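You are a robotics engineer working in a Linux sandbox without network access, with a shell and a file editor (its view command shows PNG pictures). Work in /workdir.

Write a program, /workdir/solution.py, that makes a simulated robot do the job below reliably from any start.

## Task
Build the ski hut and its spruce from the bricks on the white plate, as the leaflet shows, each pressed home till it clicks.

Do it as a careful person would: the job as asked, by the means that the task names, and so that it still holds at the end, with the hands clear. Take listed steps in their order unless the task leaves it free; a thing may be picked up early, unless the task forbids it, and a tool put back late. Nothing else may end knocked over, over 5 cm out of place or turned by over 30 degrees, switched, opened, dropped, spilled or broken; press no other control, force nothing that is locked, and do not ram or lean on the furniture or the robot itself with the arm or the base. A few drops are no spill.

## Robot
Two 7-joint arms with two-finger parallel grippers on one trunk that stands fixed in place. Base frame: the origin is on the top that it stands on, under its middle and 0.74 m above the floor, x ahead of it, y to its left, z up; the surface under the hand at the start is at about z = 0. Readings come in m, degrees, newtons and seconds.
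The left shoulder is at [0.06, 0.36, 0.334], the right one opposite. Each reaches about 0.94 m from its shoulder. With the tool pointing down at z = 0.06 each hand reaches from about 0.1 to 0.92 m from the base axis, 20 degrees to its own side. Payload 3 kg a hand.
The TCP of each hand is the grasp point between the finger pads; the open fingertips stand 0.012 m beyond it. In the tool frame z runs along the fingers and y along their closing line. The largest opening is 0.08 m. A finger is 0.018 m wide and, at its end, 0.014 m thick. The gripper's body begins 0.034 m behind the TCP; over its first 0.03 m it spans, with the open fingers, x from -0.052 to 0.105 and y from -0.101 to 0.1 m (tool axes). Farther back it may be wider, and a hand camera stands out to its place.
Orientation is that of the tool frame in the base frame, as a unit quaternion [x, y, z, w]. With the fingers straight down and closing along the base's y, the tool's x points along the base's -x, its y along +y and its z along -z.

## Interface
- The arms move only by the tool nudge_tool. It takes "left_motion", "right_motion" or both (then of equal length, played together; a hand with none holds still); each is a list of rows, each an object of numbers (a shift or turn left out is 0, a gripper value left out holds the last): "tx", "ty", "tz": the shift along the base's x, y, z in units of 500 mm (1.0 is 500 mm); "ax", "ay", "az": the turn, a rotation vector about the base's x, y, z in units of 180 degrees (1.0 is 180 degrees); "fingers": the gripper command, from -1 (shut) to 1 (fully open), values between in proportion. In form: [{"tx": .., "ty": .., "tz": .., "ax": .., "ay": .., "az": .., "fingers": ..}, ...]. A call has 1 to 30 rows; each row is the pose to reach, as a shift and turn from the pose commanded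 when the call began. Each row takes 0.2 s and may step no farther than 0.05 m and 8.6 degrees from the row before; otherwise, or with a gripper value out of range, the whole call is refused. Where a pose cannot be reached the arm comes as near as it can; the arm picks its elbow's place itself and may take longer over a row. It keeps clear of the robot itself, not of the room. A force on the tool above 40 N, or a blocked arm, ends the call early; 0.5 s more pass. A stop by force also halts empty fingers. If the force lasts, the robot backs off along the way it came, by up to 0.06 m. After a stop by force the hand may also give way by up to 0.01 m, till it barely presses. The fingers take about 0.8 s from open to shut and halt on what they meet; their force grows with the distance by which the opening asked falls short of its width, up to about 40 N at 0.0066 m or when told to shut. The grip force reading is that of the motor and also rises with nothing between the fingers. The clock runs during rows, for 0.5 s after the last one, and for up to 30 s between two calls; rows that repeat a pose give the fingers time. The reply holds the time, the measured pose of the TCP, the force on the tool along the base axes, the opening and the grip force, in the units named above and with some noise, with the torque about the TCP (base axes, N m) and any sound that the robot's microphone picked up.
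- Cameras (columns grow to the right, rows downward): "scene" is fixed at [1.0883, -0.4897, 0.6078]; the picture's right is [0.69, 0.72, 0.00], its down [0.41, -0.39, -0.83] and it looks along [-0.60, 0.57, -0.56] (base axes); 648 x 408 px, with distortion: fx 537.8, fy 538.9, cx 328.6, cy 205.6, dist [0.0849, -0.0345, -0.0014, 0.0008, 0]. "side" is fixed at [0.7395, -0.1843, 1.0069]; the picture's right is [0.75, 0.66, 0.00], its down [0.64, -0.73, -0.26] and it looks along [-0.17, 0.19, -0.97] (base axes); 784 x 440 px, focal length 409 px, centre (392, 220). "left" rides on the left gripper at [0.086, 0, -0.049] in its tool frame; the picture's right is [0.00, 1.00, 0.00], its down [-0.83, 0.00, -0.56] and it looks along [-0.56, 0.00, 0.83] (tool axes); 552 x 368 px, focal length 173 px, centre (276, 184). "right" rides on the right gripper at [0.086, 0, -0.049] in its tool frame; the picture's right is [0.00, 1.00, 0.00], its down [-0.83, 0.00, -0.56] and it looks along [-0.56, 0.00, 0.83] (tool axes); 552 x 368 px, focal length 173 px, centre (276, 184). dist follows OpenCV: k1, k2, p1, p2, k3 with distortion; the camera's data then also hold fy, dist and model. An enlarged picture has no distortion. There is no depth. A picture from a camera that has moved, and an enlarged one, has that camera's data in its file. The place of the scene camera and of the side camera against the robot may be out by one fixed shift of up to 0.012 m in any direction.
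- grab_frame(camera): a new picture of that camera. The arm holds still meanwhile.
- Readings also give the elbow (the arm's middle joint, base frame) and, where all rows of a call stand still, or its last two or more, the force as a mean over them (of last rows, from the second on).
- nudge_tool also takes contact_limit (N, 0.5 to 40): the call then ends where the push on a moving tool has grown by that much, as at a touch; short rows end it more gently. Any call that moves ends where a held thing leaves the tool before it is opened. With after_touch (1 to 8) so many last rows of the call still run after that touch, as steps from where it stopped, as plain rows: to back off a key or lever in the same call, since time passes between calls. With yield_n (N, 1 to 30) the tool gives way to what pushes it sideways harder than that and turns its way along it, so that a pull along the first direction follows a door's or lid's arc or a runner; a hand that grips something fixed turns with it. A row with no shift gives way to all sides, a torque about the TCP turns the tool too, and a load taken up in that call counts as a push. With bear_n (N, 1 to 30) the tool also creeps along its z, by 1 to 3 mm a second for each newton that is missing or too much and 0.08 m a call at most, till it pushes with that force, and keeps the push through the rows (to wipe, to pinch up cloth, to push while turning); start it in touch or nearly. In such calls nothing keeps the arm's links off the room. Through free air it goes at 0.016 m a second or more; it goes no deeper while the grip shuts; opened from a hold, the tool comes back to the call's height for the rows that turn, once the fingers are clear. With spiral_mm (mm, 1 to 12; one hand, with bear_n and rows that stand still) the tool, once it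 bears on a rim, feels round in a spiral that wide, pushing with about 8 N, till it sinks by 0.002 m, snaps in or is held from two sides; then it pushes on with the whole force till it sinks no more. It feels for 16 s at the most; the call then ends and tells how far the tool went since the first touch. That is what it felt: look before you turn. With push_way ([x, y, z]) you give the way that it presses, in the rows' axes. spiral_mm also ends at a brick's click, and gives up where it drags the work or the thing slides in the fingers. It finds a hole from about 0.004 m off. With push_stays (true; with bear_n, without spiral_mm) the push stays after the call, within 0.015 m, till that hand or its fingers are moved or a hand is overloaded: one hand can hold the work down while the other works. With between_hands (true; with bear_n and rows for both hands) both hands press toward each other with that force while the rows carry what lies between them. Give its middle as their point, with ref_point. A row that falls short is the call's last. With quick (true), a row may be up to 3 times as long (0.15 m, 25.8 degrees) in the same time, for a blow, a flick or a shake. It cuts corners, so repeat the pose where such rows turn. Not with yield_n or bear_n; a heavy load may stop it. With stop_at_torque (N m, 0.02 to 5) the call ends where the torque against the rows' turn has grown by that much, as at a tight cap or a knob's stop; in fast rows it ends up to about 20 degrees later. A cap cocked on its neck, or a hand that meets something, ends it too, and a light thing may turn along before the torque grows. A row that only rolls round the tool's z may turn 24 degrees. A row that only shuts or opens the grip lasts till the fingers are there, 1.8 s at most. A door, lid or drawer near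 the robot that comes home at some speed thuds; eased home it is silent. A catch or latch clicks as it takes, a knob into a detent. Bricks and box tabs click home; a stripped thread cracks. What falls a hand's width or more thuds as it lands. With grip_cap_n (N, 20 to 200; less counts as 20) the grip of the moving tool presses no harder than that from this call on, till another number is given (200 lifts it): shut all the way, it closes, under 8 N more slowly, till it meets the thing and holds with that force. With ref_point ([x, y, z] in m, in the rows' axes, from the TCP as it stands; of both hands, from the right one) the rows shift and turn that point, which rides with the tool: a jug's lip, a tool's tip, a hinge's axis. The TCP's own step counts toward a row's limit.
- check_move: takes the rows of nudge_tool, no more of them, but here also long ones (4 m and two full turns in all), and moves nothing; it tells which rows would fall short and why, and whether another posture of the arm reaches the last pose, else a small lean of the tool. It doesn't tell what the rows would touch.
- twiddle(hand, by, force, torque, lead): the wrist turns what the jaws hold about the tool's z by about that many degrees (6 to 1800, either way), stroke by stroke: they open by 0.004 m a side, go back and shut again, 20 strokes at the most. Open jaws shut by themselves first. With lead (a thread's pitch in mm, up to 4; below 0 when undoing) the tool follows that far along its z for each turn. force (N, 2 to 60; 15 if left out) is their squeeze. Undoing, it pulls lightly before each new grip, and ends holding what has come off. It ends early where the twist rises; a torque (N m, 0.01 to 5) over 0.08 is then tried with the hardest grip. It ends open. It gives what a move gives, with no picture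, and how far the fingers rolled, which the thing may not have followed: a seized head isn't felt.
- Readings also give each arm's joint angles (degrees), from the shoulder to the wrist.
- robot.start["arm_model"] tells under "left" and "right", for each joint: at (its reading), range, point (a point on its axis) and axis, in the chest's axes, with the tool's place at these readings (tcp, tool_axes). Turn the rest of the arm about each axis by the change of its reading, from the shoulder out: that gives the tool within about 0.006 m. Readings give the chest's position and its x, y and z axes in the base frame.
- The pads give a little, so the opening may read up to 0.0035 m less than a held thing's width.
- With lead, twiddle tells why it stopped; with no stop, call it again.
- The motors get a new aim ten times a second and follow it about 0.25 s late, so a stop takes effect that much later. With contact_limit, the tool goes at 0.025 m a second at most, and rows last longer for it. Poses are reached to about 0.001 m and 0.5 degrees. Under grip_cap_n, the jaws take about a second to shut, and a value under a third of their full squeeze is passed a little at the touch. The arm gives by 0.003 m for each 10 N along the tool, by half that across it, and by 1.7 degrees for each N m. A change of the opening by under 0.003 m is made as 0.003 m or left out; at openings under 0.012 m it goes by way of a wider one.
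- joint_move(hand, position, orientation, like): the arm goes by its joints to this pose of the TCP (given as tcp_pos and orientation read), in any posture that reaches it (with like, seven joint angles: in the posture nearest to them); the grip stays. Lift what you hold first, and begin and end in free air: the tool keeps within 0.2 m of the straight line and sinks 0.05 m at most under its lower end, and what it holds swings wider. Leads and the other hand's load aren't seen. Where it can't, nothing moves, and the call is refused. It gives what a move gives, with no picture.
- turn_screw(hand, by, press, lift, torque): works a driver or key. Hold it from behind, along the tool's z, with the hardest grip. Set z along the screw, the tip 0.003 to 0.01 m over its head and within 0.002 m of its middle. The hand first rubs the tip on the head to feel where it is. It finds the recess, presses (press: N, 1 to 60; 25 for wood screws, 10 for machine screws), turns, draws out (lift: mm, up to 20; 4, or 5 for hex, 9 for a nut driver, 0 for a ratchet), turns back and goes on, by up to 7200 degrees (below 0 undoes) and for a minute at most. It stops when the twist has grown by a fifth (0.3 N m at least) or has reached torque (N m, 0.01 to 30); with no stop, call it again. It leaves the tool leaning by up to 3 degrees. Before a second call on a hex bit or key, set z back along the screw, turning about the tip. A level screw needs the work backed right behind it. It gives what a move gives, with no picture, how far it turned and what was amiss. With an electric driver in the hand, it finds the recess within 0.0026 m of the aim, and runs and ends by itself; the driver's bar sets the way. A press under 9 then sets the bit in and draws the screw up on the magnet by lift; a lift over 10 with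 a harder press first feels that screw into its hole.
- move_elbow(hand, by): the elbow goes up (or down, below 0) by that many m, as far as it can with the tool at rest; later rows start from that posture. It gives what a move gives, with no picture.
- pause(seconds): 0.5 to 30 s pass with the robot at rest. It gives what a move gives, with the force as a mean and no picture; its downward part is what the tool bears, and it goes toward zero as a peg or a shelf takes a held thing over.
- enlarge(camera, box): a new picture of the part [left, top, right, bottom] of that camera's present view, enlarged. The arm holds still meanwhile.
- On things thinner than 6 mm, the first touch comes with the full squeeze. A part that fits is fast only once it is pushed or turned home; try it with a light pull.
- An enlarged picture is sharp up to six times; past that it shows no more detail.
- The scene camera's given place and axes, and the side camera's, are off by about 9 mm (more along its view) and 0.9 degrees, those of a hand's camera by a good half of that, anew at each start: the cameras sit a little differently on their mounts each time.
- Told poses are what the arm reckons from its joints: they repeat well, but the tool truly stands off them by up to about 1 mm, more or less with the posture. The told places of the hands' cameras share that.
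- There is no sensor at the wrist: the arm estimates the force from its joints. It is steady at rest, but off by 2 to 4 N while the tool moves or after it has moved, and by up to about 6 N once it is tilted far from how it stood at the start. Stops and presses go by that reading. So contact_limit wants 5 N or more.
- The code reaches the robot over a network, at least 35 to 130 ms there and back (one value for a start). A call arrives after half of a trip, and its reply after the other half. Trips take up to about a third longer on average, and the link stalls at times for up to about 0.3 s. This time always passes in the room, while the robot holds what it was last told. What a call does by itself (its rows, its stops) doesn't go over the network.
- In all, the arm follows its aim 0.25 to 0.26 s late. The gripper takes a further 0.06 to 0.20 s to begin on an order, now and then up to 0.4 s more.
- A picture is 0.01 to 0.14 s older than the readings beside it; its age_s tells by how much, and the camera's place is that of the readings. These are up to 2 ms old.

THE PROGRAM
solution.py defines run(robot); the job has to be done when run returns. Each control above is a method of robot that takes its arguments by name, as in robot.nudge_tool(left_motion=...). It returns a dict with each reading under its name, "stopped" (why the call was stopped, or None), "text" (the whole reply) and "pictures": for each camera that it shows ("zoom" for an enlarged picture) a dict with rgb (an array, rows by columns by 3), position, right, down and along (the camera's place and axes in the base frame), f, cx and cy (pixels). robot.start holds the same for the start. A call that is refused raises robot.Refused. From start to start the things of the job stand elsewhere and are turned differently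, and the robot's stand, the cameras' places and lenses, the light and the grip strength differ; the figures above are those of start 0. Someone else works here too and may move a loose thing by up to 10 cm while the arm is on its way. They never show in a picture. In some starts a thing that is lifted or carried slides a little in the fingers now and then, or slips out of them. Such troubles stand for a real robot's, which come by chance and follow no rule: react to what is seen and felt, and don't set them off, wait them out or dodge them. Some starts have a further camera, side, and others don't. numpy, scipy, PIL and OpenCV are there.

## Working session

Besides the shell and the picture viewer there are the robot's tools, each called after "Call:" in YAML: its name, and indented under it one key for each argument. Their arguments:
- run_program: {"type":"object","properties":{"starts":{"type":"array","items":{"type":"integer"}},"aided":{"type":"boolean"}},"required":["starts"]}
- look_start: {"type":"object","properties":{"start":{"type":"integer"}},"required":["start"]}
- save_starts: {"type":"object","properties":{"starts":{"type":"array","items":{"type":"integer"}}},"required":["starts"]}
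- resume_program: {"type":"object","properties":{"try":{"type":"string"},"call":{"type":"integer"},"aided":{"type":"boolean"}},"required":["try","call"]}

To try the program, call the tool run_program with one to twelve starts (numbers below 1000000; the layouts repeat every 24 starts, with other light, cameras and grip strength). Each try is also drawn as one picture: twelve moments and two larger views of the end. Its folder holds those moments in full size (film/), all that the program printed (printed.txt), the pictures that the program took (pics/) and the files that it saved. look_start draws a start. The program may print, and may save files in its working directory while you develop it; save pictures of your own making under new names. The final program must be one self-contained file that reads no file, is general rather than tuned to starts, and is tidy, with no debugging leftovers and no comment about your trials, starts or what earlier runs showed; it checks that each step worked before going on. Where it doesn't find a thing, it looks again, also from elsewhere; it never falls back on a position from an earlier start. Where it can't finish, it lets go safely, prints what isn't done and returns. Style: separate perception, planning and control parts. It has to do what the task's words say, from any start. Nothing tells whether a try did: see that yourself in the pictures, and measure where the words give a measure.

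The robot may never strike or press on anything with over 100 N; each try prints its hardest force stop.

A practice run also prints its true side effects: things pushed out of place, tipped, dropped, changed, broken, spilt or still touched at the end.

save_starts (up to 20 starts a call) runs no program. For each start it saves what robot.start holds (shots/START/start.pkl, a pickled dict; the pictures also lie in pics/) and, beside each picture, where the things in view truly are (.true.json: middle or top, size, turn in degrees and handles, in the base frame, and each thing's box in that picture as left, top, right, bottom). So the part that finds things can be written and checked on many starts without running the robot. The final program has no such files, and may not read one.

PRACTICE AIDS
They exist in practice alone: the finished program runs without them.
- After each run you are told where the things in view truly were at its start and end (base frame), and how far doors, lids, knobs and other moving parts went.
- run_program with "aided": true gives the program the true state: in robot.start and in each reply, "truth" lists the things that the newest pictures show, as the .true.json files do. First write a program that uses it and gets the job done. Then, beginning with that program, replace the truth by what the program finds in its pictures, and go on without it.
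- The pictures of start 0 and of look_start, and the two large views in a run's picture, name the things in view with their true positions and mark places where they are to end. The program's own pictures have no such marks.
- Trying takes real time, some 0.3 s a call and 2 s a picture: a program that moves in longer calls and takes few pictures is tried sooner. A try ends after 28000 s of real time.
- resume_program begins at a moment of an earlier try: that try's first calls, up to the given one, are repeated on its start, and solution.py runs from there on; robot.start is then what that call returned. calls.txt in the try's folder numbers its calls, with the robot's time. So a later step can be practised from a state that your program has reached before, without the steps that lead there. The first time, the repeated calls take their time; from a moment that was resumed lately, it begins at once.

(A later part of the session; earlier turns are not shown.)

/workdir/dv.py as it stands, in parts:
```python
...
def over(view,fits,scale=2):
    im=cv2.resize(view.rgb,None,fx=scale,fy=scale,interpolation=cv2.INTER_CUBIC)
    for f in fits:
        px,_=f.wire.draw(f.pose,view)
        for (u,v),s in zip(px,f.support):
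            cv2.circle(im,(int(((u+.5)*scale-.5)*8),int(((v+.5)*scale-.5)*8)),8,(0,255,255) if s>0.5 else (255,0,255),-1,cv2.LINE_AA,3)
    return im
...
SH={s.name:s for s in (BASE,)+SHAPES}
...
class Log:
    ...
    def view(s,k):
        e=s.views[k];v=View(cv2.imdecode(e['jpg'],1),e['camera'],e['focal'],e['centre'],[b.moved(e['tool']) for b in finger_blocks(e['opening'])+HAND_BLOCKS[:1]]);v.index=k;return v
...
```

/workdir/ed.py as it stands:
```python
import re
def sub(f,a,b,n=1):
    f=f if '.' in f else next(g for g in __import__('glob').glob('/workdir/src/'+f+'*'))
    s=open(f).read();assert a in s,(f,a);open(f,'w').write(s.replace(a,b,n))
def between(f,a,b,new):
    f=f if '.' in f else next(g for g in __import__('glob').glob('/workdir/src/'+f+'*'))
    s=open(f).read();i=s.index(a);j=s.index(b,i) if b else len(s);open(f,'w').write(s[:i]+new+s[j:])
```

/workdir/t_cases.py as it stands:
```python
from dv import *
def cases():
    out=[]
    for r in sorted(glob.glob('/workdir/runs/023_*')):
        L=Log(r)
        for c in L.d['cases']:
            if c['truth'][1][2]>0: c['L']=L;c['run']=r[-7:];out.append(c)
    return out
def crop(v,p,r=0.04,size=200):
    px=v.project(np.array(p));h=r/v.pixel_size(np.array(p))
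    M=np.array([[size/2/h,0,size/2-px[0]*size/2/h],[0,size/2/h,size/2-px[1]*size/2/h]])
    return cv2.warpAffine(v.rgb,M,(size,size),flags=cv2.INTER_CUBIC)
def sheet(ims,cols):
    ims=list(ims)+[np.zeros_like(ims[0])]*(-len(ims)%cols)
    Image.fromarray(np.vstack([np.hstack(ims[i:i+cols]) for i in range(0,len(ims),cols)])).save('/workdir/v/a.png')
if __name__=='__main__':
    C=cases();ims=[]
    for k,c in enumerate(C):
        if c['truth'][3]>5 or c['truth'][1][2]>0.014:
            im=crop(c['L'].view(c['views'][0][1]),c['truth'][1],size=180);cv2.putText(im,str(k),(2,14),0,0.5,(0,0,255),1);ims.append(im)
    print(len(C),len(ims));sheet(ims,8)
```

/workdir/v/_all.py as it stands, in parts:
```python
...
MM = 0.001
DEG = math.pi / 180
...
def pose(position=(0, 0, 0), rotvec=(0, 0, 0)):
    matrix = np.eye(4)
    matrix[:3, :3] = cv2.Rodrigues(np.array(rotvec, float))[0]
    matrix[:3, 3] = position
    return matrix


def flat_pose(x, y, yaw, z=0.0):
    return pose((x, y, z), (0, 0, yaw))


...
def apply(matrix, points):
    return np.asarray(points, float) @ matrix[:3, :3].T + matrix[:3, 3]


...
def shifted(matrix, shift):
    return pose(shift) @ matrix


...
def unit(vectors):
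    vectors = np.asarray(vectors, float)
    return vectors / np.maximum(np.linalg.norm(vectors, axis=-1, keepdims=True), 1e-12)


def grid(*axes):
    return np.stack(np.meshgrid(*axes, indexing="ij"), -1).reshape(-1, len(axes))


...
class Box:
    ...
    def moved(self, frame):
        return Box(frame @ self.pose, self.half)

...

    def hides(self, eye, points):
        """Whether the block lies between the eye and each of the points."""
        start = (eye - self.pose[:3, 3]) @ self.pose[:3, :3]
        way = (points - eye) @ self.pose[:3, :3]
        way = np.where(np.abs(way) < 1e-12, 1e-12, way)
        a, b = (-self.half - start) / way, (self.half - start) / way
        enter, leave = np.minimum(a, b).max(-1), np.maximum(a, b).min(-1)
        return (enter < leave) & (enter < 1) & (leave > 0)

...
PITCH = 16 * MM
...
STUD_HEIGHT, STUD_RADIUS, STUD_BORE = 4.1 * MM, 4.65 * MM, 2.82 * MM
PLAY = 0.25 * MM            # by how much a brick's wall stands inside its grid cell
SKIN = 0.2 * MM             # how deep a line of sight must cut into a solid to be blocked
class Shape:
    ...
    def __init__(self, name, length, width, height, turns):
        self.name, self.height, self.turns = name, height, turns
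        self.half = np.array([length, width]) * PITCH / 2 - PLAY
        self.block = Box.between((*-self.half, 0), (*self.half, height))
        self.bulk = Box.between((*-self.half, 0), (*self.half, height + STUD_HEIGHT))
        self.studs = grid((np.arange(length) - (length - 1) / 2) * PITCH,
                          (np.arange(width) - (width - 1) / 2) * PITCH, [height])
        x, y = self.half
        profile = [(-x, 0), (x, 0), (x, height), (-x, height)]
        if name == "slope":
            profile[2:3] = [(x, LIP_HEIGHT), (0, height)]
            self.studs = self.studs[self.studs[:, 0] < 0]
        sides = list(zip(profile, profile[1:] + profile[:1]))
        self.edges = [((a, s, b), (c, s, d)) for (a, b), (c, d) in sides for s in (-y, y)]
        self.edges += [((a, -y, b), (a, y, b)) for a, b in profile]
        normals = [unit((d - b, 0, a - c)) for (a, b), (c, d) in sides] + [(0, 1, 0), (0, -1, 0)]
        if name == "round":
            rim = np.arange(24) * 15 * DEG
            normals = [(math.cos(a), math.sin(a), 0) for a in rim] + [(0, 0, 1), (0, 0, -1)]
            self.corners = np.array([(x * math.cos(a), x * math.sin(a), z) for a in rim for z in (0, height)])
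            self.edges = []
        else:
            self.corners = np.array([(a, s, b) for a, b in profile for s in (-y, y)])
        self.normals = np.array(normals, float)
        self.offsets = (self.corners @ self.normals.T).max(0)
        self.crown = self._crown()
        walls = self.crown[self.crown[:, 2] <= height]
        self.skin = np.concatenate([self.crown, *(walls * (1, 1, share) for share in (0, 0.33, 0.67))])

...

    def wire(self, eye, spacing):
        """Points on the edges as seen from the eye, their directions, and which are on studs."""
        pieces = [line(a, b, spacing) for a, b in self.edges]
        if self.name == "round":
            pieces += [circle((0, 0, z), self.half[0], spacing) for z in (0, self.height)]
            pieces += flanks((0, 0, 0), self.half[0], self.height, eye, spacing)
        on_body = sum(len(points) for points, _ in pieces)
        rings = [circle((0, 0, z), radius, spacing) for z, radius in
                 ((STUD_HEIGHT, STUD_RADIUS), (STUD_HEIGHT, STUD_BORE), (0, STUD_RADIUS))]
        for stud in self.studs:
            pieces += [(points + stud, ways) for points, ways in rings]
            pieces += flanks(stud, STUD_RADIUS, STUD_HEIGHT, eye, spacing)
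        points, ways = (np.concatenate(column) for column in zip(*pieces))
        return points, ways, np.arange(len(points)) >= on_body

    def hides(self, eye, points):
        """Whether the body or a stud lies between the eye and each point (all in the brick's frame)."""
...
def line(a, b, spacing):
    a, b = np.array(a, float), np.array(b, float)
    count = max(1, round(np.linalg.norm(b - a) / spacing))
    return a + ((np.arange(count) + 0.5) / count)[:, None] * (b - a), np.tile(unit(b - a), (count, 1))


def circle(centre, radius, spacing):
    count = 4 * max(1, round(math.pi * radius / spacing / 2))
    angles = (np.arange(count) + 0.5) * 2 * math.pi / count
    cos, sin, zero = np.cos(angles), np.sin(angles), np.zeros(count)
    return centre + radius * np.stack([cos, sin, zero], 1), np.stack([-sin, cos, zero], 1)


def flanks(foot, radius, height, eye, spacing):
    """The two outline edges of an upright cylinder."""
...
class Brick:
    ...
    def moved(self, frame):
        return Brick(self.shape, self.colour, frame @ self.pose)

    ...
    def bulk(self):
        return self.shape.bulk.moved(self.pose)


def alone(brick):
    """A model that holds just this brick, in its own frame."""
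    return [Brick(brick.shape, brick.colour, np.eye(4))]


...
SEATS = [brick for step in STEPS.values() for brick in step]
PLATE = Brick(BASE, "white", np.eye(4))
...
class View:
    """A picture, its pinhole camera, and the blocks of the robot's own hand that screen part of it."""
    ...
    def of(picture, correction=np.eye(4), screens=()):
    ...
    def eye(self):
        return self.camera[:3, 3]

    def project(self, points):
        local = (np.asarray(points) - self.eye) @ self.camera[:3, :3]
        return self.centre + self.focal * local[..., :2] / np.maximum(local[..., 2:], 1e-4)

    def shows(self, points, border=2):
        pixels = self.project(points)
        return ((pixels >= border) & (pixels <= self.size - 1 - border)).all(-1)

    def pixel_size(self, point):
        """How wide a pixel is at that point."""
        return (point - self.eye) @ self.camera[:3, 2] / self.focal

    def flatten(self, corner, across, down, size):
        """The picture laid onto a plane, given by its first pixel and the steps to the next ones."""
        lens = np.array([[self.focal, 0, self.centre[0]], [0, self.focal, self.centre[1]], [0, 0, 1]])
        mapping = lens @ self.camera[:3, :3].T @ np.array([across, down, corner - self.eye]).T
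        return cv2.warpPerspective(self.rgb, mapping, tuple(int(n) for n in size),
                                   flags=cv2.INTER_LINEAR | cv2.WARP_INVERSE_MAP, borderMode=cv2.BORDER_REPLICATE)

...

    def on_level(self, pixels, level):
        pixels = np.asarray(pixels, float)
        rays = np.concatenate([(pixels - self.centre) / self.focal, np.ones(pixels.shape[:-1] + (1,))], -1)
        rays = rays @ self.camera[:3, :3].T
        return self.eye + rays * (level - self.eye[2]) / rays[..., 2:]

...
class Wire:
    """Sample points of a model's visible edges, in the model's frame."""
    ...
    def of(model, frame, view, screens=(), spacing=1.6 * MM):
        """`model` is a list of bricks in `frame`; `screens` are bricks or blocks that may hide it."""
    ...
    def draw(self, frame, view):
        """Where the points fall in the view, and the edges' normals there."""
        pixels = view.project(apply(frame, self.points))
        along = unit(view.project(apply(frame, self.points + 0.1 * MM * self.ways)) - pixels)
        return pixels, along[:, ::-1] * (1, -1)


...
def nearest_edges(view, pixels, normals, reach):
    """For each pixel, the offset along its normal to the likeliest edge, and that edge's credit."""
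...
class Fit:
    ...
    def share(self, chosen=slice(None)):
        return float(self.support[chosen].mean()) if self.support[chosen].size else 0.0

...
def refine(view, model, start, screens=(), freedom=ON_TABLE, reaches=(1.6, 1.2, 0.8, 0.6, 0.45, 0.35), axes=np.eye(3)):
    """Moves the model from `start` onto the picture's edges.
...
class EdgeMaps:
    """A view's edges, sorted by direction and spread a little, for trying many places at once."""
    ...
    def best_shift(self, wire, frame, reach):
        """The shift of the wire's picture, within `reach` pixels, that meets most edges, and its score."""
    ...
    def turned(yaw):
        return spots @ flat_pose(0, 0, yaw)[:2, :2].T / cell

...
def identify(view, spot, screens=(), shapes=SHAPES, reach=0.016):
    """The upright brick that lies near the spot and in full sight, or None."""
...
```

View /workdir/v/a.png

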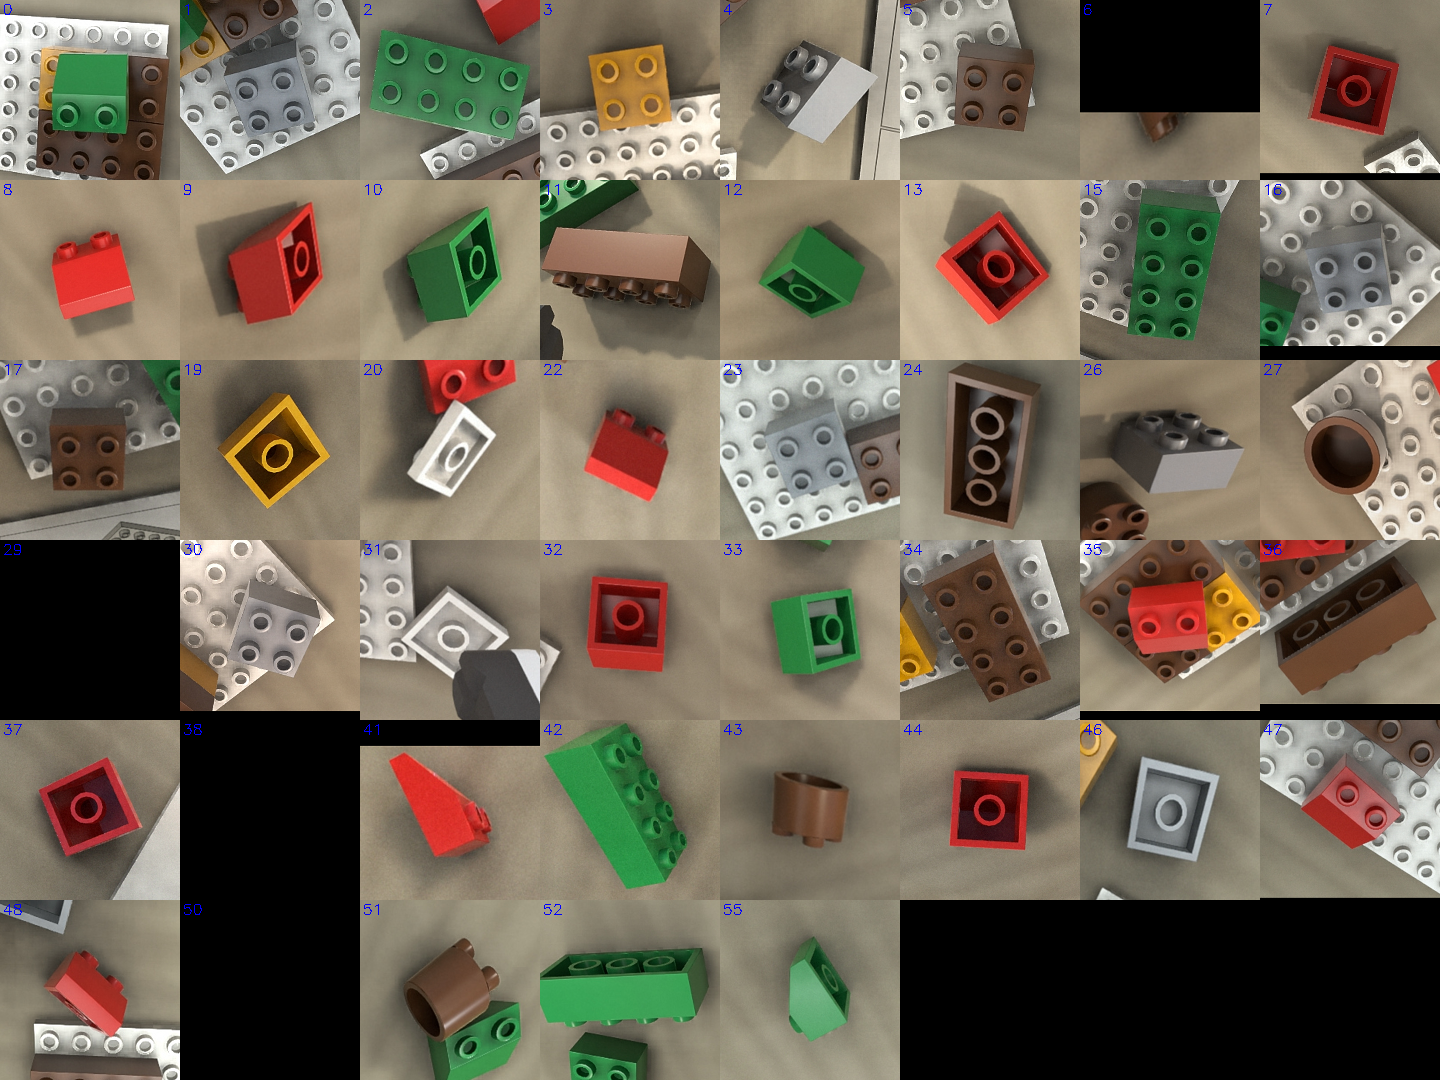

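```bash
cd /workdir && cp -r src v/src_023 && python - <<'EOF'
from ed import *
sub('b_','''PLAY = 0.25 * MM ''','''WALL, TUBE_RADII = 2.9 * MM, (4.7 * MM, 6.5 * MM)       # of a brick's hollow underside
PLAY = 0.25 * MM ''')
sub('b_','''        x, y = self.half
        profile''','''        self.tubes = grid((np.arange(1, length) - length / 2) * PITCH, (np.arange(1, width) - width / 2) * PITCH, [0])
        x, y = self.half
        profile''')
sub('b_','''            self.edges = []
''','''            self.edges, self.tubes = [], []
''')
between('b_','    def wire(self, eye, spacing):','    def hides(','''    def depth_of(self, points):
        """How deep the points, given in the brick's frame, lie inside its body."""
        return (self.offsets - points @ self.normals.T).min(-1)

    def wire(self, eye, spacing):
        """Points on the edges as seen from the eye, their directions, and which are on studs or tubes."""
        pieces = [line(a, b, spacing) for a, b in self.edges]
        if self.name == "round":
            pieces += [circle((0, 0, z), self.half[0], spacing) for z in (0, self.height)]
            pieces += flanks((0, 0, 0), self.half[0], self.height, eye, spacing)
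        if eye[2] < 0:
            x, y = self.half - WALL
            rim = [(-x, -y, 0), (x, -y, 0), (x, y, 0), (-x, y, 0)]
            pieces += [line(rim[k - 1], rim[k], spacing) for k in range(4)] if self.edges else [circle((0, 0, 0), x, spacing)]
        on_body = sum(len(points) for points, _ in pieces)
        if eye[2] < 0:
            pieces += [circle(tube, radius, spacing) for tube in self.tubes for radius in TUBE_RADII]
        rings = [circle((0, 0, z), radius, spacing) for z, radius in
                 ((STUD_HEIGHT, STUD_RADIUS), (STUD_HEIGHT, STUD_BORE), (0, STUD_RADIUS))]
        for stud in self.studs:
            pieces += [(points + stud, ways) for points, ways in rings]
            pieces += flanks(stud, STUD_RADIUS, STUD_HEIGHT, eye, spacing)
        points, ways = (np.concatenate(column) for column in zip(*pieces))
        return points, ways, np.arange(len(points)) >= on_body

''')
between('c1','    def flatten(self','    def on_level(','''    def turned(self, axes, middle, half, pixel):
        """The view as a camera with these axes would have it: a window round `middle`, true to scale at its depth."""
        count = 2 * np.ceil(np.broadcast_to(half, 2) / pixel).astype(int) + 1
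        corner = middle - axes[:, :2] @ (count // 2) * pixel
        lens = np.array([[self.focal, 0, self.centre[0]], [0, self.focal, self.centre[1]], [0, 0, 1]])
        mapping = lens @ self.camera[:3, :3].T @ np.column_stack([axes[:, :2] * pixel, corner - self.eye])
        rgb = cv2.warpPerspective(self.rgb, mapping, tuple(count.tolist()),
                                  flags=cv2.INTER_LINEAR | cv2.WARP_INVERSE_MAP, borderMode=cv2.BORDER_REPLICATE)
        camera, (x, y, depth) = pose(self.eye), (corner - self.eye) @ axes / pixel
        camera[:3, :3] = axes
        return View(rgb, camera, depth, (-x, -y))

    def from_above(self, middle, half, pixel):
        return self.turned(np.diag([1.0, -1.0, -1.0]), middle, half, pixel)

    def facing(self, middle, half, pixel):
        along = unit(middle - self.eye)
        right = unit(np.cross(self.camera[:3, 1], along))
        return self.turned(np.column_stack([right, np.cross(along, right), along]), middle, half, pixel)

''')
EOF
grep -n "flatten" src/*.py
cat > t_stray.py <<'EOF'
from t_cases import *
import sys
TUMBLED=np.array([12*MM]*3+[9.0]*3)
def locate_tumbled(view, shape, spot, screens, reach=0.016, dbg=None):
    pixel=1*MM
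    middle=pose(-shape.bulk.pose[:3,3]);model=[Brick(shape,'',middle)]
    window=view.facing(spot,np.linalg.norm(shape.bulk.half)+reach+6*MM,pixel)
    axes=window.camera[:3,:3]
    maps=EdgeMaps(window,1.2);found=[]
    step=13*DEG
    for polar in np.arange(step/2,math.pi,step):
        n=math.ceil(2*math.pi*math.sin(polar)/shape.turns/step)
        for az in np.arange(n)*2*math.pi/shape.turns/n:
            base=pose(rotvec=(0,polar,0))@flat_pose(0,0,az)
            front=pose(spot);front[:3,:3]=axes
            wire=Wire.of(model,front@base,window,spacing=3*MM)
            for spin in np.arange(0,2*math.pi,step):
                frame=front@flat_pose(0,0,spin)@base
                shift,score=maps.best_shift(wire,frame,int(reach/pixel))
                found.append((score,shifted(frame,axes[:,:2]@shift*pixel)))
    found.sort(key=lambda e:-e[0])
    fits=[]
    for s,f in found[:40]:
        fit=refine(view,model,f,(),TUMBLED,reaches=(2.6,2,1.6,1.6,1.2,.8,.6,.45,.35))
        fits.append(fit)
    return fits,model
if __name__=='__main__':
    C=cases();ims=[];rng=np.random.default_rng(0)
    for k,c in enumerate(C):
        if not(c['truth'][3]>5 or c['truth'][1][2]>0.014): continue
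        v=c['L'].view(c['views'][-1][1]);p=np.array(c['truth'][1])
        if not v.shows(p,30): continue
        spot=p+rng.normal(0,0.004,3);t=time.time()
        fits,model=locate_tumbled(v,SH[c['kind'][0]],spot,())
        q=np.array([f.quality for f in fits]);b=fits[q.argmax()]
        ok=[i for i,f in enumerate(fits) if abs(math.acos(f.pose[2,2])/DEG-c['truth'][3])<5 and np.linalg.norm(f.pose[:2,3]-p[:2])<0.006]
        print(k,c['kind'],'tilt %d/%d'%(math.acos(b.pose[2,2])/DEG,c['truth'][3]),'err',np.round((b.pose[:3,3]-p)*1e3),'q %.2f'%q.max(),'rank',q.argmax(),'ok',ok[:3],'%.2f'%max([q[i] for i in ok],default=0),'wrong %.2f'%max([q[i] for i in range(len(q)) if i not in ok],default=0),'d %.2f t %.1f'%(np.linalg.norm(p-v.eye),time.time()-t),flush=True)
        v2=View(over(v,[b],1),v.camera,v.focal,v.centre);im=crop(v2,p,size=180);cv2.putText(im,str(k),(2,14),0,0.5,(0,0,255),1);ims.append(im)
    sheet(ims,8)
EOF
python t_stray.py
```

```text
0 ('slope', 'green') tilt 83/0 err [-5. -5. -3.] q 0.72 rank 7 ok [] 0.00 wrong 0.72 d 0.13 t 3.2
1 ('2x2', 'grey') tilt 0/0 err [0. 1. 0.] q 0.76 rank 39 ok [24, 34, 39] 0.76 wrong 0.74 d 0.35 t 1.1
2 ('2x4', 'green') tilt 21/22 err [-1.  0. -1.] q 0.91 rank 5 ok [3, 5, 18] 0.91 wrong 0.71 d 0.34 t 3.1
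3 ('2x2', 'yellow') tilt 21/22 err [ 0. -2. -0.] q 0.90 rank 16 ok [1, 3, 8] 0.90 wrong 0.76 d 0.35 t 1.2
4 ('2x2', 'grey') tilt 110/90 err [2. 2. 1.] q 0.76 rank 31 ok [12, 14, 17] 0.74 wrong 0.76 d 0.36 t 1.2
5 ('2x2', 'brown') tilt 8/0 err [-1.  0. -2.] q 0.80 rank 20 ok [33] 0.79 wrong 0.80 d 0.35 t 1.2
6 ('round', 'brown') tilt 96/90 err [-7. -3.  0.] q 0.47 rank 19 ok [] 0.00 wrong 0.47 d 0.35 t 1.0
7 ('slope', 'red') tilt 139/140 err [-2.  0. -1.] q 0.95 rank 2 ok [2, 7, 12] 0.95 wrong 0.81 d 0.37 t 3.5
8 ('slope', 'red') tilt 103/90 err [ 3. -1.  1.] q 0.75 rank 4 ok [26, 36] 0.65 wrong 0.75 d 0.35 t 3.5
9 ('slope', 'red') tilt 139/140 err [-1. -0. -0.] q 0.91 rank 13 ok [1, 4, 7] 0.91 wrong 0.65 d 0.37 t 3.4
10 ('slope', 'green') tilt 139/140 err [-0. -0. -1.] q 0.92 rank 11 ok [11, 23, 27] 0.92 wrong 0.66 d 0.36 t 3.4
11 ('2x4', 'brown') tilt 109/90 err [-3. -2. 17.] q 0.72 rank 21 ok [] 0.00 wrong 0.72 d 0.22 t 3.0
12 ('slope', 'green') tilt 139/140 err [ 0. -1. -1.] q 0.88 rank 20 ok [12, 20, 24] 0.88 wrong 0.77 d 0.36 t 3.3
13 ('slope', 'red') tilt 139/140 err [-2. -1. -1.] q 0.95 rank 0 ok [0, 2, 6] 0.95 wrong 0.77 d 0.36 t 3.5
15 ('2x4', 'green') tilt 1/0 err [1. 0. 1.] q 0.83 rank 37 ok [26, 31, 34] 0.83 wrong 0.67 d 0.34 t 3.1
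16 ('2x2', 'grey') tilt 0/0 err [1. 0. 1.] q 0.72 rank 32 ok [32, 38] 0.72 wrong 0.61 d 0.35 t 1.2
17 ('2x2', 'brown') tilt 79/0 err [ 1. -1. -6.] q 0.66 rank 8 ok [] 0.00 wrong 0.66 d 0.35 t 1.2
19 ('2x2', 'yellow') tilt 179/180 err [ 0.  1. -0.] q 0.98 rank 0 ok [0, 2, 3] 0.98 wrong 0.97 d 0.35 t 1.2
20 ('flat 2x2', 'white') tilt 139/140 err [ 0. -1.  6.] q 0.62 rank 24 ok [9, 11, 12] 0.62 wrong 0.59 d 0.35 t 1.1
22 ('slope', 'red') tilt 99/90 err [-4.  2. -9.] q 0.66 rank 34 ok [] 0.00 wrong 0.66 d 0.35 t 3.5
23 ('2x2', 'grey') tilt 1/1 err [ 0. -0. -1.] q 0.61 rank 10 ok [10, 13, 14] 0.61 wrong 0.58 d 0.35 t 1.2
24 ('2x4', 'brown') tilt 174/180 err [ 1. -1. -5.] q 0.91 rank 28 ok [9, 10] 0.90 wrong 0.91 d 0.36 t 3.2
26 ('2x2', 'grey') tilt 74/90 err [ -1.  13. -11.] q 0.63 rank 27 ok [] 0.00 wrong 0.63 d 0.38 t 1.2
27 ('round', 'brown') tilt 174/180 err [-1.  3. -2.] q 0.98 rank 12 ok [26, 39] 0.90 wrong 0.98 d 0.34 t 1.0
29 ('round', 'brown') tilt 89/90 err [ 2. -3. -1.] q 0.75 rank 1 ok [0, 1, 2] 0.75 wrong 0.44 d 0.52 t 1.0
30 ('2x2', 'grey') tilt 0/0 err [-0. -1.  0.] q 0.84 rank 34 ok [34] 0.84 wrong 0.65 d 0.34 t 1.2
31 ('flat 2x2', 'white') tilt 176/176 err [ 1. -1.  0.] q 0.97 rank 21 ok [0, 1, 2] 0.97 wrong 0.76 d 0.22 t 1.2
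32 ('slope', 'red') tilt 139/140 err [ 1. -1. -1.] q 0.94 rank 6 ok [0, 6, 13] 0.94 wrong 0.70 d 0.36 t 3.5
33 ('slope', 'green') tilt 139/138 err [ 2.  0. -1.] q 0.94 rank 10 ok [10, 28, 30] 0.94 wrong 0.77 d 0.19 t 3.3
34 ('2x4', 'brown') tilt 88/0 err [ -6. -13.   8.] q 0.69 rank 39 ok [] 0.00 wrong 0.69 d 0.33 t 3.2
35 ('slope', 'red') tilt 106/0 err [ 1.  2. -2.] q 0.75 rank 35 ok [] 0.00 wrong 0.75 d 0.33 t 3.3
36 ('2x4', 'brown') tilt 103/90 err [-3. 25. 12.] q 0.77 rank 33 ok [] 0.00 wrong 0.77 d 0.36 t 3.0
37 ('slope', 'red') tilt 139/140 err [0. 1. 0.] q 0.93 rank 1 ok [0, 1, 2] 0.93 wrong 0.74 d 0.35 t 3.4
38 ('slope', 'green') tilt 114/90 err [ 3. -6.  2.] q 0.74 rank 2 ok [9, 31] 0.30 wrong 0.74 d 0.36 t 3.5
41 ('slope', 'red') tilt 98/90 err [ 0. -2. -1.] q 0.81 rank 7 ok [3, 8, 12] 0.59 wrong 0.81 d 0.33 t 3.5
42 ('2x4', 'green') tilt 108/90 err [-13. -11.   7.] q 0.74 rank 9 ok [23] 0.53 wrong 0.74 d 0.35 t 3.1
43 ('round', 'brown') tilt 89/90 err [-0. -1. -1.] q 0.70 rank 3 ok [1, 2, 3] 0.70 wrong 0.46 d 0.35 t 1.0
44 ('slope', 'red') tilt 139/140 err [-1.  0. -0.] q 0.94 rank 10 ok [0, 2, 5] 0.94 wrong 0.81 d 0.36 t 3.4
46 ('2x2', 'grey') tilt 178/180 err [ 0. -1. -0.] q 1.00 rank 7 ok [1, 2, 3] 1.00 wrong 1.00 d 0.35 t 1.2
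47 ('slope', 'red') tilt 100/1 err [-1. -2.  5.] q 0.75 rank 1 ok [] 0.00 wrong 0.75 d 0.35 t 3.4
48 ('slope', 'red') tilt 96/112 err [4. 3. 1.] q 0.68 rank 23 ok [] 0.00 wrong 0.68 d 0.36 t 3.4
51 ('round', 'brown') tilt 88/89 err [ 1. -0. -1.] q 0.68 rank 13 ok [13, 35] 0.68 wrong 0.57 d 0.37 t 1.0
52 ('2x4', 'green') tilt 81/90 err [-2.  5. -8.] q 0.80 rank 38 ok [35, 36] 0.41 wrong 0.80 d 0.37 t 3.1
55 ('slope', 'green') tilt 82/90 err [ 1. -3. -3.] q 0.86 rank 0 ok [2, 4, 7] 0.64 wrong 0.86 d 0.35 t 3.4
```

```bash
cd /workdir && cat > t_stray.py <<'EOF'
from t_cases import *
import sys
TUMBLED=np.array([12*MM]*3+[9.0]*3)
def thinned(wire,frame,view,cell):
    pixels=view.project(apply(frame,wire.points))*view.pixel_size(frame[:3,3])/cell
    from scipy.spatial import cKDTree
    d=np.linalg.norm(pixels[:,None]-pixels[None],axis=2)
    return 1/np.maximum(1-d,0).sum(1)
def best_shift(maps,wire,w,frame,reach):
    pixels, normals = wire.draw(frame, maps.view)
    bins = np.rint(np.arctan2(normals[:, 1], normals[:, 0]) * maps.BINS / math.pi).astype(int) % maps.BINS
    corner = np.rint(pixels).astype(int) - reach
    W=np.lib.stride_tricks.sliding_window_view(maps.M,(2*reach+1,)*2,axis=(1,2))
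    corner=corner.clip(0,np.array(W.shape[1:3])[::-1]-1)
    total=np.tensordot(np.float32(w),W[bins,corner[:,1],corner[:,0]],1)
    y, x = np.unravel_index(total.argmax(), total.shape)
    return np.array([x - reach, y - reach]), float(total[y, x])
def evidence(view,fit,base=0.45):
    return float(thinned(fit.wire,fit.pose,view,2*MM)@(fit.support-base)) if len(fit.support) else 0
def masked(view,known):
    mask=np.zeros(view.rgb.shape[:2],np.uint8)
    if not known: return view
    wire=Wire.of(known,np.eye(4),view,spacing=0.7*MM)
    px,n=wire.draw(np.eye(4),view)
    s=view.pixel_size(known[0].pose[:3,3])
    off,cr=nearest_edges(view,px,n,max(0.6*MM/s,1.2))
    for p in np.rint(px+n*off[:,None])[(cr>0.25)&(np.abs(off)<max(0.7*MM/s,1.3))].astype(int): cv2.circle(mask,tuple(p),max(2,int(0.7*MM/s)),1,-1)
    v=copy.copy(view);v._tensor=view.tensor*(1-mask[...,None]);return v
def locate_tumbled(view, shape, spot, known, reach=0.014):
    pixel=0.7*MM
    middle=pose(-shape.bulk.pose[:3,3]);model=[Brick(shape,'',middle)]
    window=masked(view.facing(spot,np.linalg.norm(shape.bulk.half)+reach+6*MM,pixel),known)
    view=masked(view,known)
    axes=window.camera[:3,:3]
    maps=EdgeMaps(window,1.5);maps.M=np.array(maps.maps);found=[]
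    step=12*DEG
    for polar in np.arange(step/2,math.pi,step):
        n=math.ceil(2*math.pi*math.sin(polar)/shape.turns/step)
        for az in np.arange(n)*2*math.pi/shape.turns/n:
            base=pose(rotvec=(0,polar,0))@flat_pose(0,0,az)
            front=pose(spot);front[:3,:3]=axes
            wire=Wire.of(model,front@base,window,spacing=3*MM);w=thinned(wire,front@base,window,3*MM)
            for spin in np.arange(0,2*math.pi,step):
                frame=front@flat_pose(0,0,spin)@base
                shift,score=best_shift(maps,wire,w,frame,int(reach/pixel))
                found.append((score/math.sqrt(w.sum()),shifted(frame,axes[:,:2]@shift*pixel)))
    found.sort(key=lambda e:-e[0])
    fits=[]
    for s,f in found[:40]:
        fit=refine(view,model,f,(),TUMBLED,reaches=(2.6,2,1.6,1.6,1.2,.8,.6,.45,.35))
        fit.e=evidence(view,fit);fits.append(fit)
    return fits,model,view
if __name__=='__main__':
    C=cases();ims=[];rng=np.random.default_rng(0);good=0;n=0
    for k,c in enumerate(C):
        if not(c['truth'][3]>5 or c['truth'][1][2]>0.014): continue
        v=c['L'].view(c['views'][-1][1]);p=np.array(c['truth'][1])
        if not v.shows(p,30): continue
        spot=p+rng.normal(0,0.004,3);t=time.time()
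        known=[b.moved(c['plate']) for b in [PLATE]+[SEATS[i] for i in c['built']]] if math.dist(p[:2],c['plate'][:2,3])<0.13 else []
        fits,model,vm=locate_tumbled(v,SH[c['kind'][0]],spot,known)
        q=np.array([f.e for f in fits]);b=fits[q.argmax()]
        ok=[i for i,f in enumerate(fits) if abs(math.acos(f.pose[2,2])/DEG-c['truth'][3])<8 and np.linalg.norm(f.pose[:2,3]-p[:2])<0.006]
        n+=1;good+=q.argmax() in ok
        print(k,*c['kind'],'P'*bool(known),'OK' if q.argmax() in ok else '--','tilt %d/%d'%(math.acos(b.pose[2,2])/DEG,c['truth'][3]),'e %.0f q %.2f'%(q.max(),b.quality),'ok',ok[:2],'%.0f'%max([q[i] for i in ok],default=0),'wrong %.0f'%max([q[i] for i in range(len(q)) if i not in ok],default=0),'t %.0f'%(time.time()-t),flush=True)
        v2=View(over(v,[b],1),v.camera,v.focal,v.centre);im=crop(v2,p,size=180);cv2.putText(im,str(k),(2,14),0,0.5,(0,0,255),1);ims.append(im)
    sheet(ims,8);print(good,n)
EOF
python t_stray.py
```

```text
0 slope green P OK tilt 2/0 e 41 q 0.74 ok [0, 1] 41 wrong 12 t 2
1 2x2 grey P OK tilt 0/0 e 33 q 0.66 ok [2, 4] 33 wrong 30 t 1
2 2x4 green P OK tilt 21/22 e 140 q 0.91 ok [0, 1] 140 wrong 64 t 2
3 2x2 yellow P OK tilt 21/22 e 73 q 0.89 ok [1, 2] 73 wrong 44 t 1
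4 2x2 grey  OK tilt 89/90 e 33 q 0.75 ok [0, 1] 33 wrong 21 t 1
5 2x2 brown P OK tilt 2/0 e 46 q 0.72 ok [1, 3] 46 wrong 36 t 1
6 round brown  -- tilt 122/90 e -16 q 0.35 ok [] 0 wrong -16 t 1
7 slope red  OK tilt 139/140 e 71 q 0.95 ok [0, 1] 71 wrong 47 t 2
8 slope red  OK tilt 90/90 e 37 q 0.82 ok [0, 1] 37 wrong 19 t 2
9 slope red  OK tilt 139/140 e 68 q 0.91 ok [0, 1] 68 wrong 26 t 2
10 slope green  OK tilt 139/140 e 76 q 0.92 ok [0, 1] 76 wrong 16 t 2
11 2x4 brown  OK tilt 89/90 e 63 q 0.78 ok [0, 1] 63 wrong 6 t 2
12 slope green  OK tilt 139/140 e 69 q 0.93 ok [0, 1] 69 wrong 22 t 2
13 slope red  OK tilt 139/140 e 73 q 0.95 ok [0, 1] 73 wrong 54 t 2
15 2x4 green P OK tilt 0/0 e 92 q 0.78 ok [0, 1] 92 wrong 33 t 2
16 2x2 grey P OK tilt 0/0 e 41 q 0.67 ok [0, 1] 41 wrong 22 t 1
17 2x2 brown P OK tilt 2/0 e 30 q 0.64 ok [0, 1] 30 wrong 13 t 1
19 2x2 yellow  OK tilt 179/180 e 85 q 0.98 ok [0, 2] 85 wrong 69 t 1
20 flat 2x2 white  OK tilt 139/140 e 19 q 0.60 ok [0, 1] 19 wrong 15 t 1
22 slope red  OK tilt 90/90 e 33 q 0.76 ok [0, 2] 33 wrong 8 t 2
23 2x2 grey P OK tilt 0/1 e 6 q 0.46 ok [0, 1] 6 wrong -11 t 1
24 2x4 brown P OK tilt 179/180 e 124 q 0.89 ok [0, 11] 124 wrong 109 t 2
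26 2x2 grey  OK tilt 90/90 e 29 q 0.65 ok [0, 1] 29 wrong 6 t 1
27 round brown P OK tilt 179/180 e 42 q 0.85 ok [0, 1] 42 wrong 37 t 1
29 round brown  OK tilt 89/90 e 34 q 0.77 ok [0, 1] 34 wrong -15 t 1
30 2x2 grey P OK tilt 0/0 e 51 q 0.75 ok [0, 2] 51 wrong 37 t 1
31 flat 2x2 white P OK tilt 176/176 e 69 q 0.96 ok [0, 1] 69 wrong 30 t 1
32 slope red P OK tilt 139/140 e 71 q 0.94 ok [0, 1] 71 wrong 38 t 2
33 slope green  OK tilt 139/138 e 68 q 0.94 ok [0, 1] 68 wrong 26 t 2
34 2x4 brown P OK tilt 1/0 e 60 q 0.68 ok [0, 1] 60 wrong 28 t 2
35 slope red P OK tilt 0/0 e 38 q 0.71 ok [0, 1] 38 wrong 16 t 2
36 2x4 brown P OK tilt 87/90 e 26 q 0.61 ok [0, 1] 26 wrong 26 t 2
37 slope red  OK tilt 139/140 e 72 q 0.93 ok [0, 1] 72 wrong 39 t 2
38 slope green  OK tilt 90/90 e 25 q 0.57 ok [0, 1] 25 wrong 9 t 2
41 slope red  OK tilt 89/90 e 30 q 0.72 ok [0, 1] 30 wrong 25 t 2
42 2x4 green  OK tilt 89/90 e 55 q 0.74 ok [0, 1] 55 wrong -14 t 2
43 round brown  OK tilt 89/90 e 21 q 0.66 ok [3, 6] 21 wrong 4 t 1
44 slope red  OK tilt 139/140 e 68 q 0.94 ok [0, 1] 68 wrong 43 t 2
46 2x2 grey P OK tilt 178/180 e 81 q 1.00 ok [0, 1] 81 wrong 40 t 1
47 slope red P OK tilt 0/1 e 49 q 0.79 ok [0, 1] 49 wrong 20 t 2
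48 slope red P OK tilt 112/112 e 37 q 0.82 ok [0, 1] 37 wrong 6 t 2
51 round brown  OK tilt 88/89 e 21 q 0.68 ok [0, 1] 21 wrong 6 t 1
52 2x4 green  OK tilt 90/90 e 56 q 0.74 ok [0, 3] 56 wrong 27 t 2
55 slope green  OK tilt 89/90 e 33 q 0.81 ok [0, 1] 33 wrong 19 t 2
43 44
```

View /workdir/v/a.png

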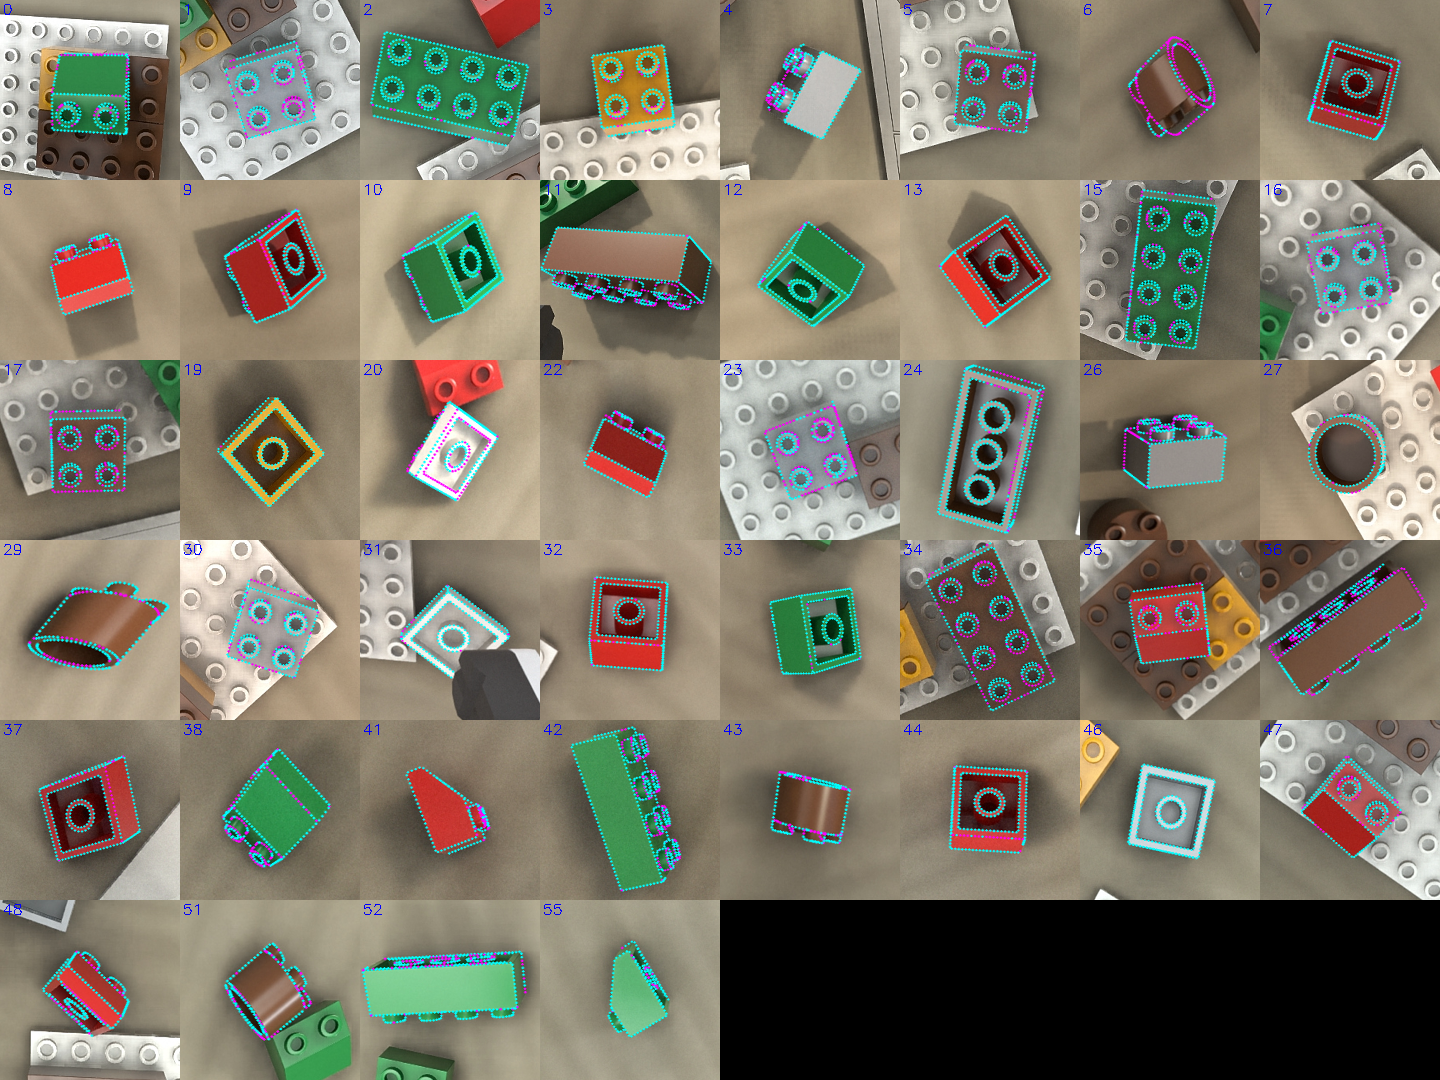

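```bash
cd /workdir && cat > t_fp.py <<'EOF'
from t_cases import *
C=cases()
for k,c in enumerate(C):
    if not(c['truth'][3]>5 or c['truth'][1][2]>0.014): continue
    for vv in c['views']:
        v=c['L'].view(vv[1]);p=np.array(c['truth'][1])
        if not v.shows(p,30): continue
        known=[b.moved(c['plate']) for b in [PLATE]+[SEATS[i] for i in c['built']]]
        spot=v.on_level(v.project(p),0.01)
        b=identify(v,spot,known)
        if b:
            f=refine(v,alone(b),b.pose,known)
            print(k,c['kind'],c['truth'][3],round(p[2]*1e3),'->',b,'q %.2f (%.2f %.2f)'%(f.quality,f.share(f.wire.on_stud),f.share(~f.wire.on_stud)),'dist %.0f'%(1e3*math.dist(b.pose[:2,3],spot[:2])))
EOF
python t_fp.py; grep -n "" runs/022_start16/notes.txt | grep -B14 -A3 "isn't over its seat" | head -40 | cut -c1-190
python - <<'EOF'
import sys;sys.path.insert(0,'/workdir')
from t_cases import *
L=Log('022_start16')
sheet([cv2.resize(L.view(k).rgb,(552,368)) for k in (115,116,117,118)],2)
EOF
```

```text
30 ('2x2', 'grey') 0 22 -> grey 2x2 q 0.59 (0.78 0.39) dist 1
46 ('2x2', 'grey') 180 12 -> grey 2x2 q 0.58 (0.17 1.00) dist 1
51 ('round', 'brown') 89 16 -> green slope q 0.62 (0.82 0.42) dist 18
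51 ('round', 'brown') 89 16 -> green slope q 0.63 (0.71 0.54) dist 18
266: 468.6 v113 hover 13.6
267: 471.3 v114   held red slope (6.67 0.06 23.52 | 179.97 0.84 0.01) q 0.87
268: 471.3 v114 locate white base plate 8 (429.57 149.98 -0.38 | -0.03 -0.11 -161.77) q 0.82 (0.73 0.90)
269: 471.3 v114     off seat (2.96 -1.83 16.77 | -0.28 -0.92 -0.30)
270: 471.3 v114 hover 12.6
271: 473.1 v115   held red slope (6.56 0.54 23.11 | 179.98 0.67 0.03) q 0.90
272: 473.1 v115 locate white base plate 8 (429.61 149.95 -0.23 | -0.03 -0.12 -161.81) q 0.80 (0.72 0.88)
273: 473.1 v115     off seat (-0.85 0.28 12.80 | 0.03 0.37 0.32)
274: 474.9 v116   held red slope (6.47 -0.09 22.96 | 179.99 0.31 -0.07) q 0.88
275: 474.9 v116 locate white base plate 8 (429.71 149.81 -0.12 | -0.01 -0.11 -161.80) q 0.80 (0.74 0.87)
276: 474.9 v116     off seat (-0.07 -0.32 12.85 | 0.04 0.73 -0.19)
277: 476.5 v116 fingers 0.0358 0.0358 0.0 (445.60 172.20 80.60 | -179.95 1.04 -162.05)
278: 477.4 v117 locate red slope 1 (443.07 172.53 49.20 | 0.28 -0.06 -154.44) q 0.36 (0.27 0.46)
279: 477.4 v117 locate white base plate 8 (429.65 149.93 -0.02 | -0.02 -0.04 -161.80) q 0.83 (0.77 0.88)
280: 477.4 v117 HINDERED the red slope isn't over its seat
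281: 482.1 v118 travel right [ 0.62 -0.06  0.38] 25 q [24, 31, 6, 66, -2, 104, 4] want [28, 31, 0, 65, 1, 104, 3]
282: 482.1 v120 identify [ 0.914 -0.59 ] None  cpu 0.4
283: 482.1 v121 identify [ 0.597 -0.425] None  cpu 0.4
```

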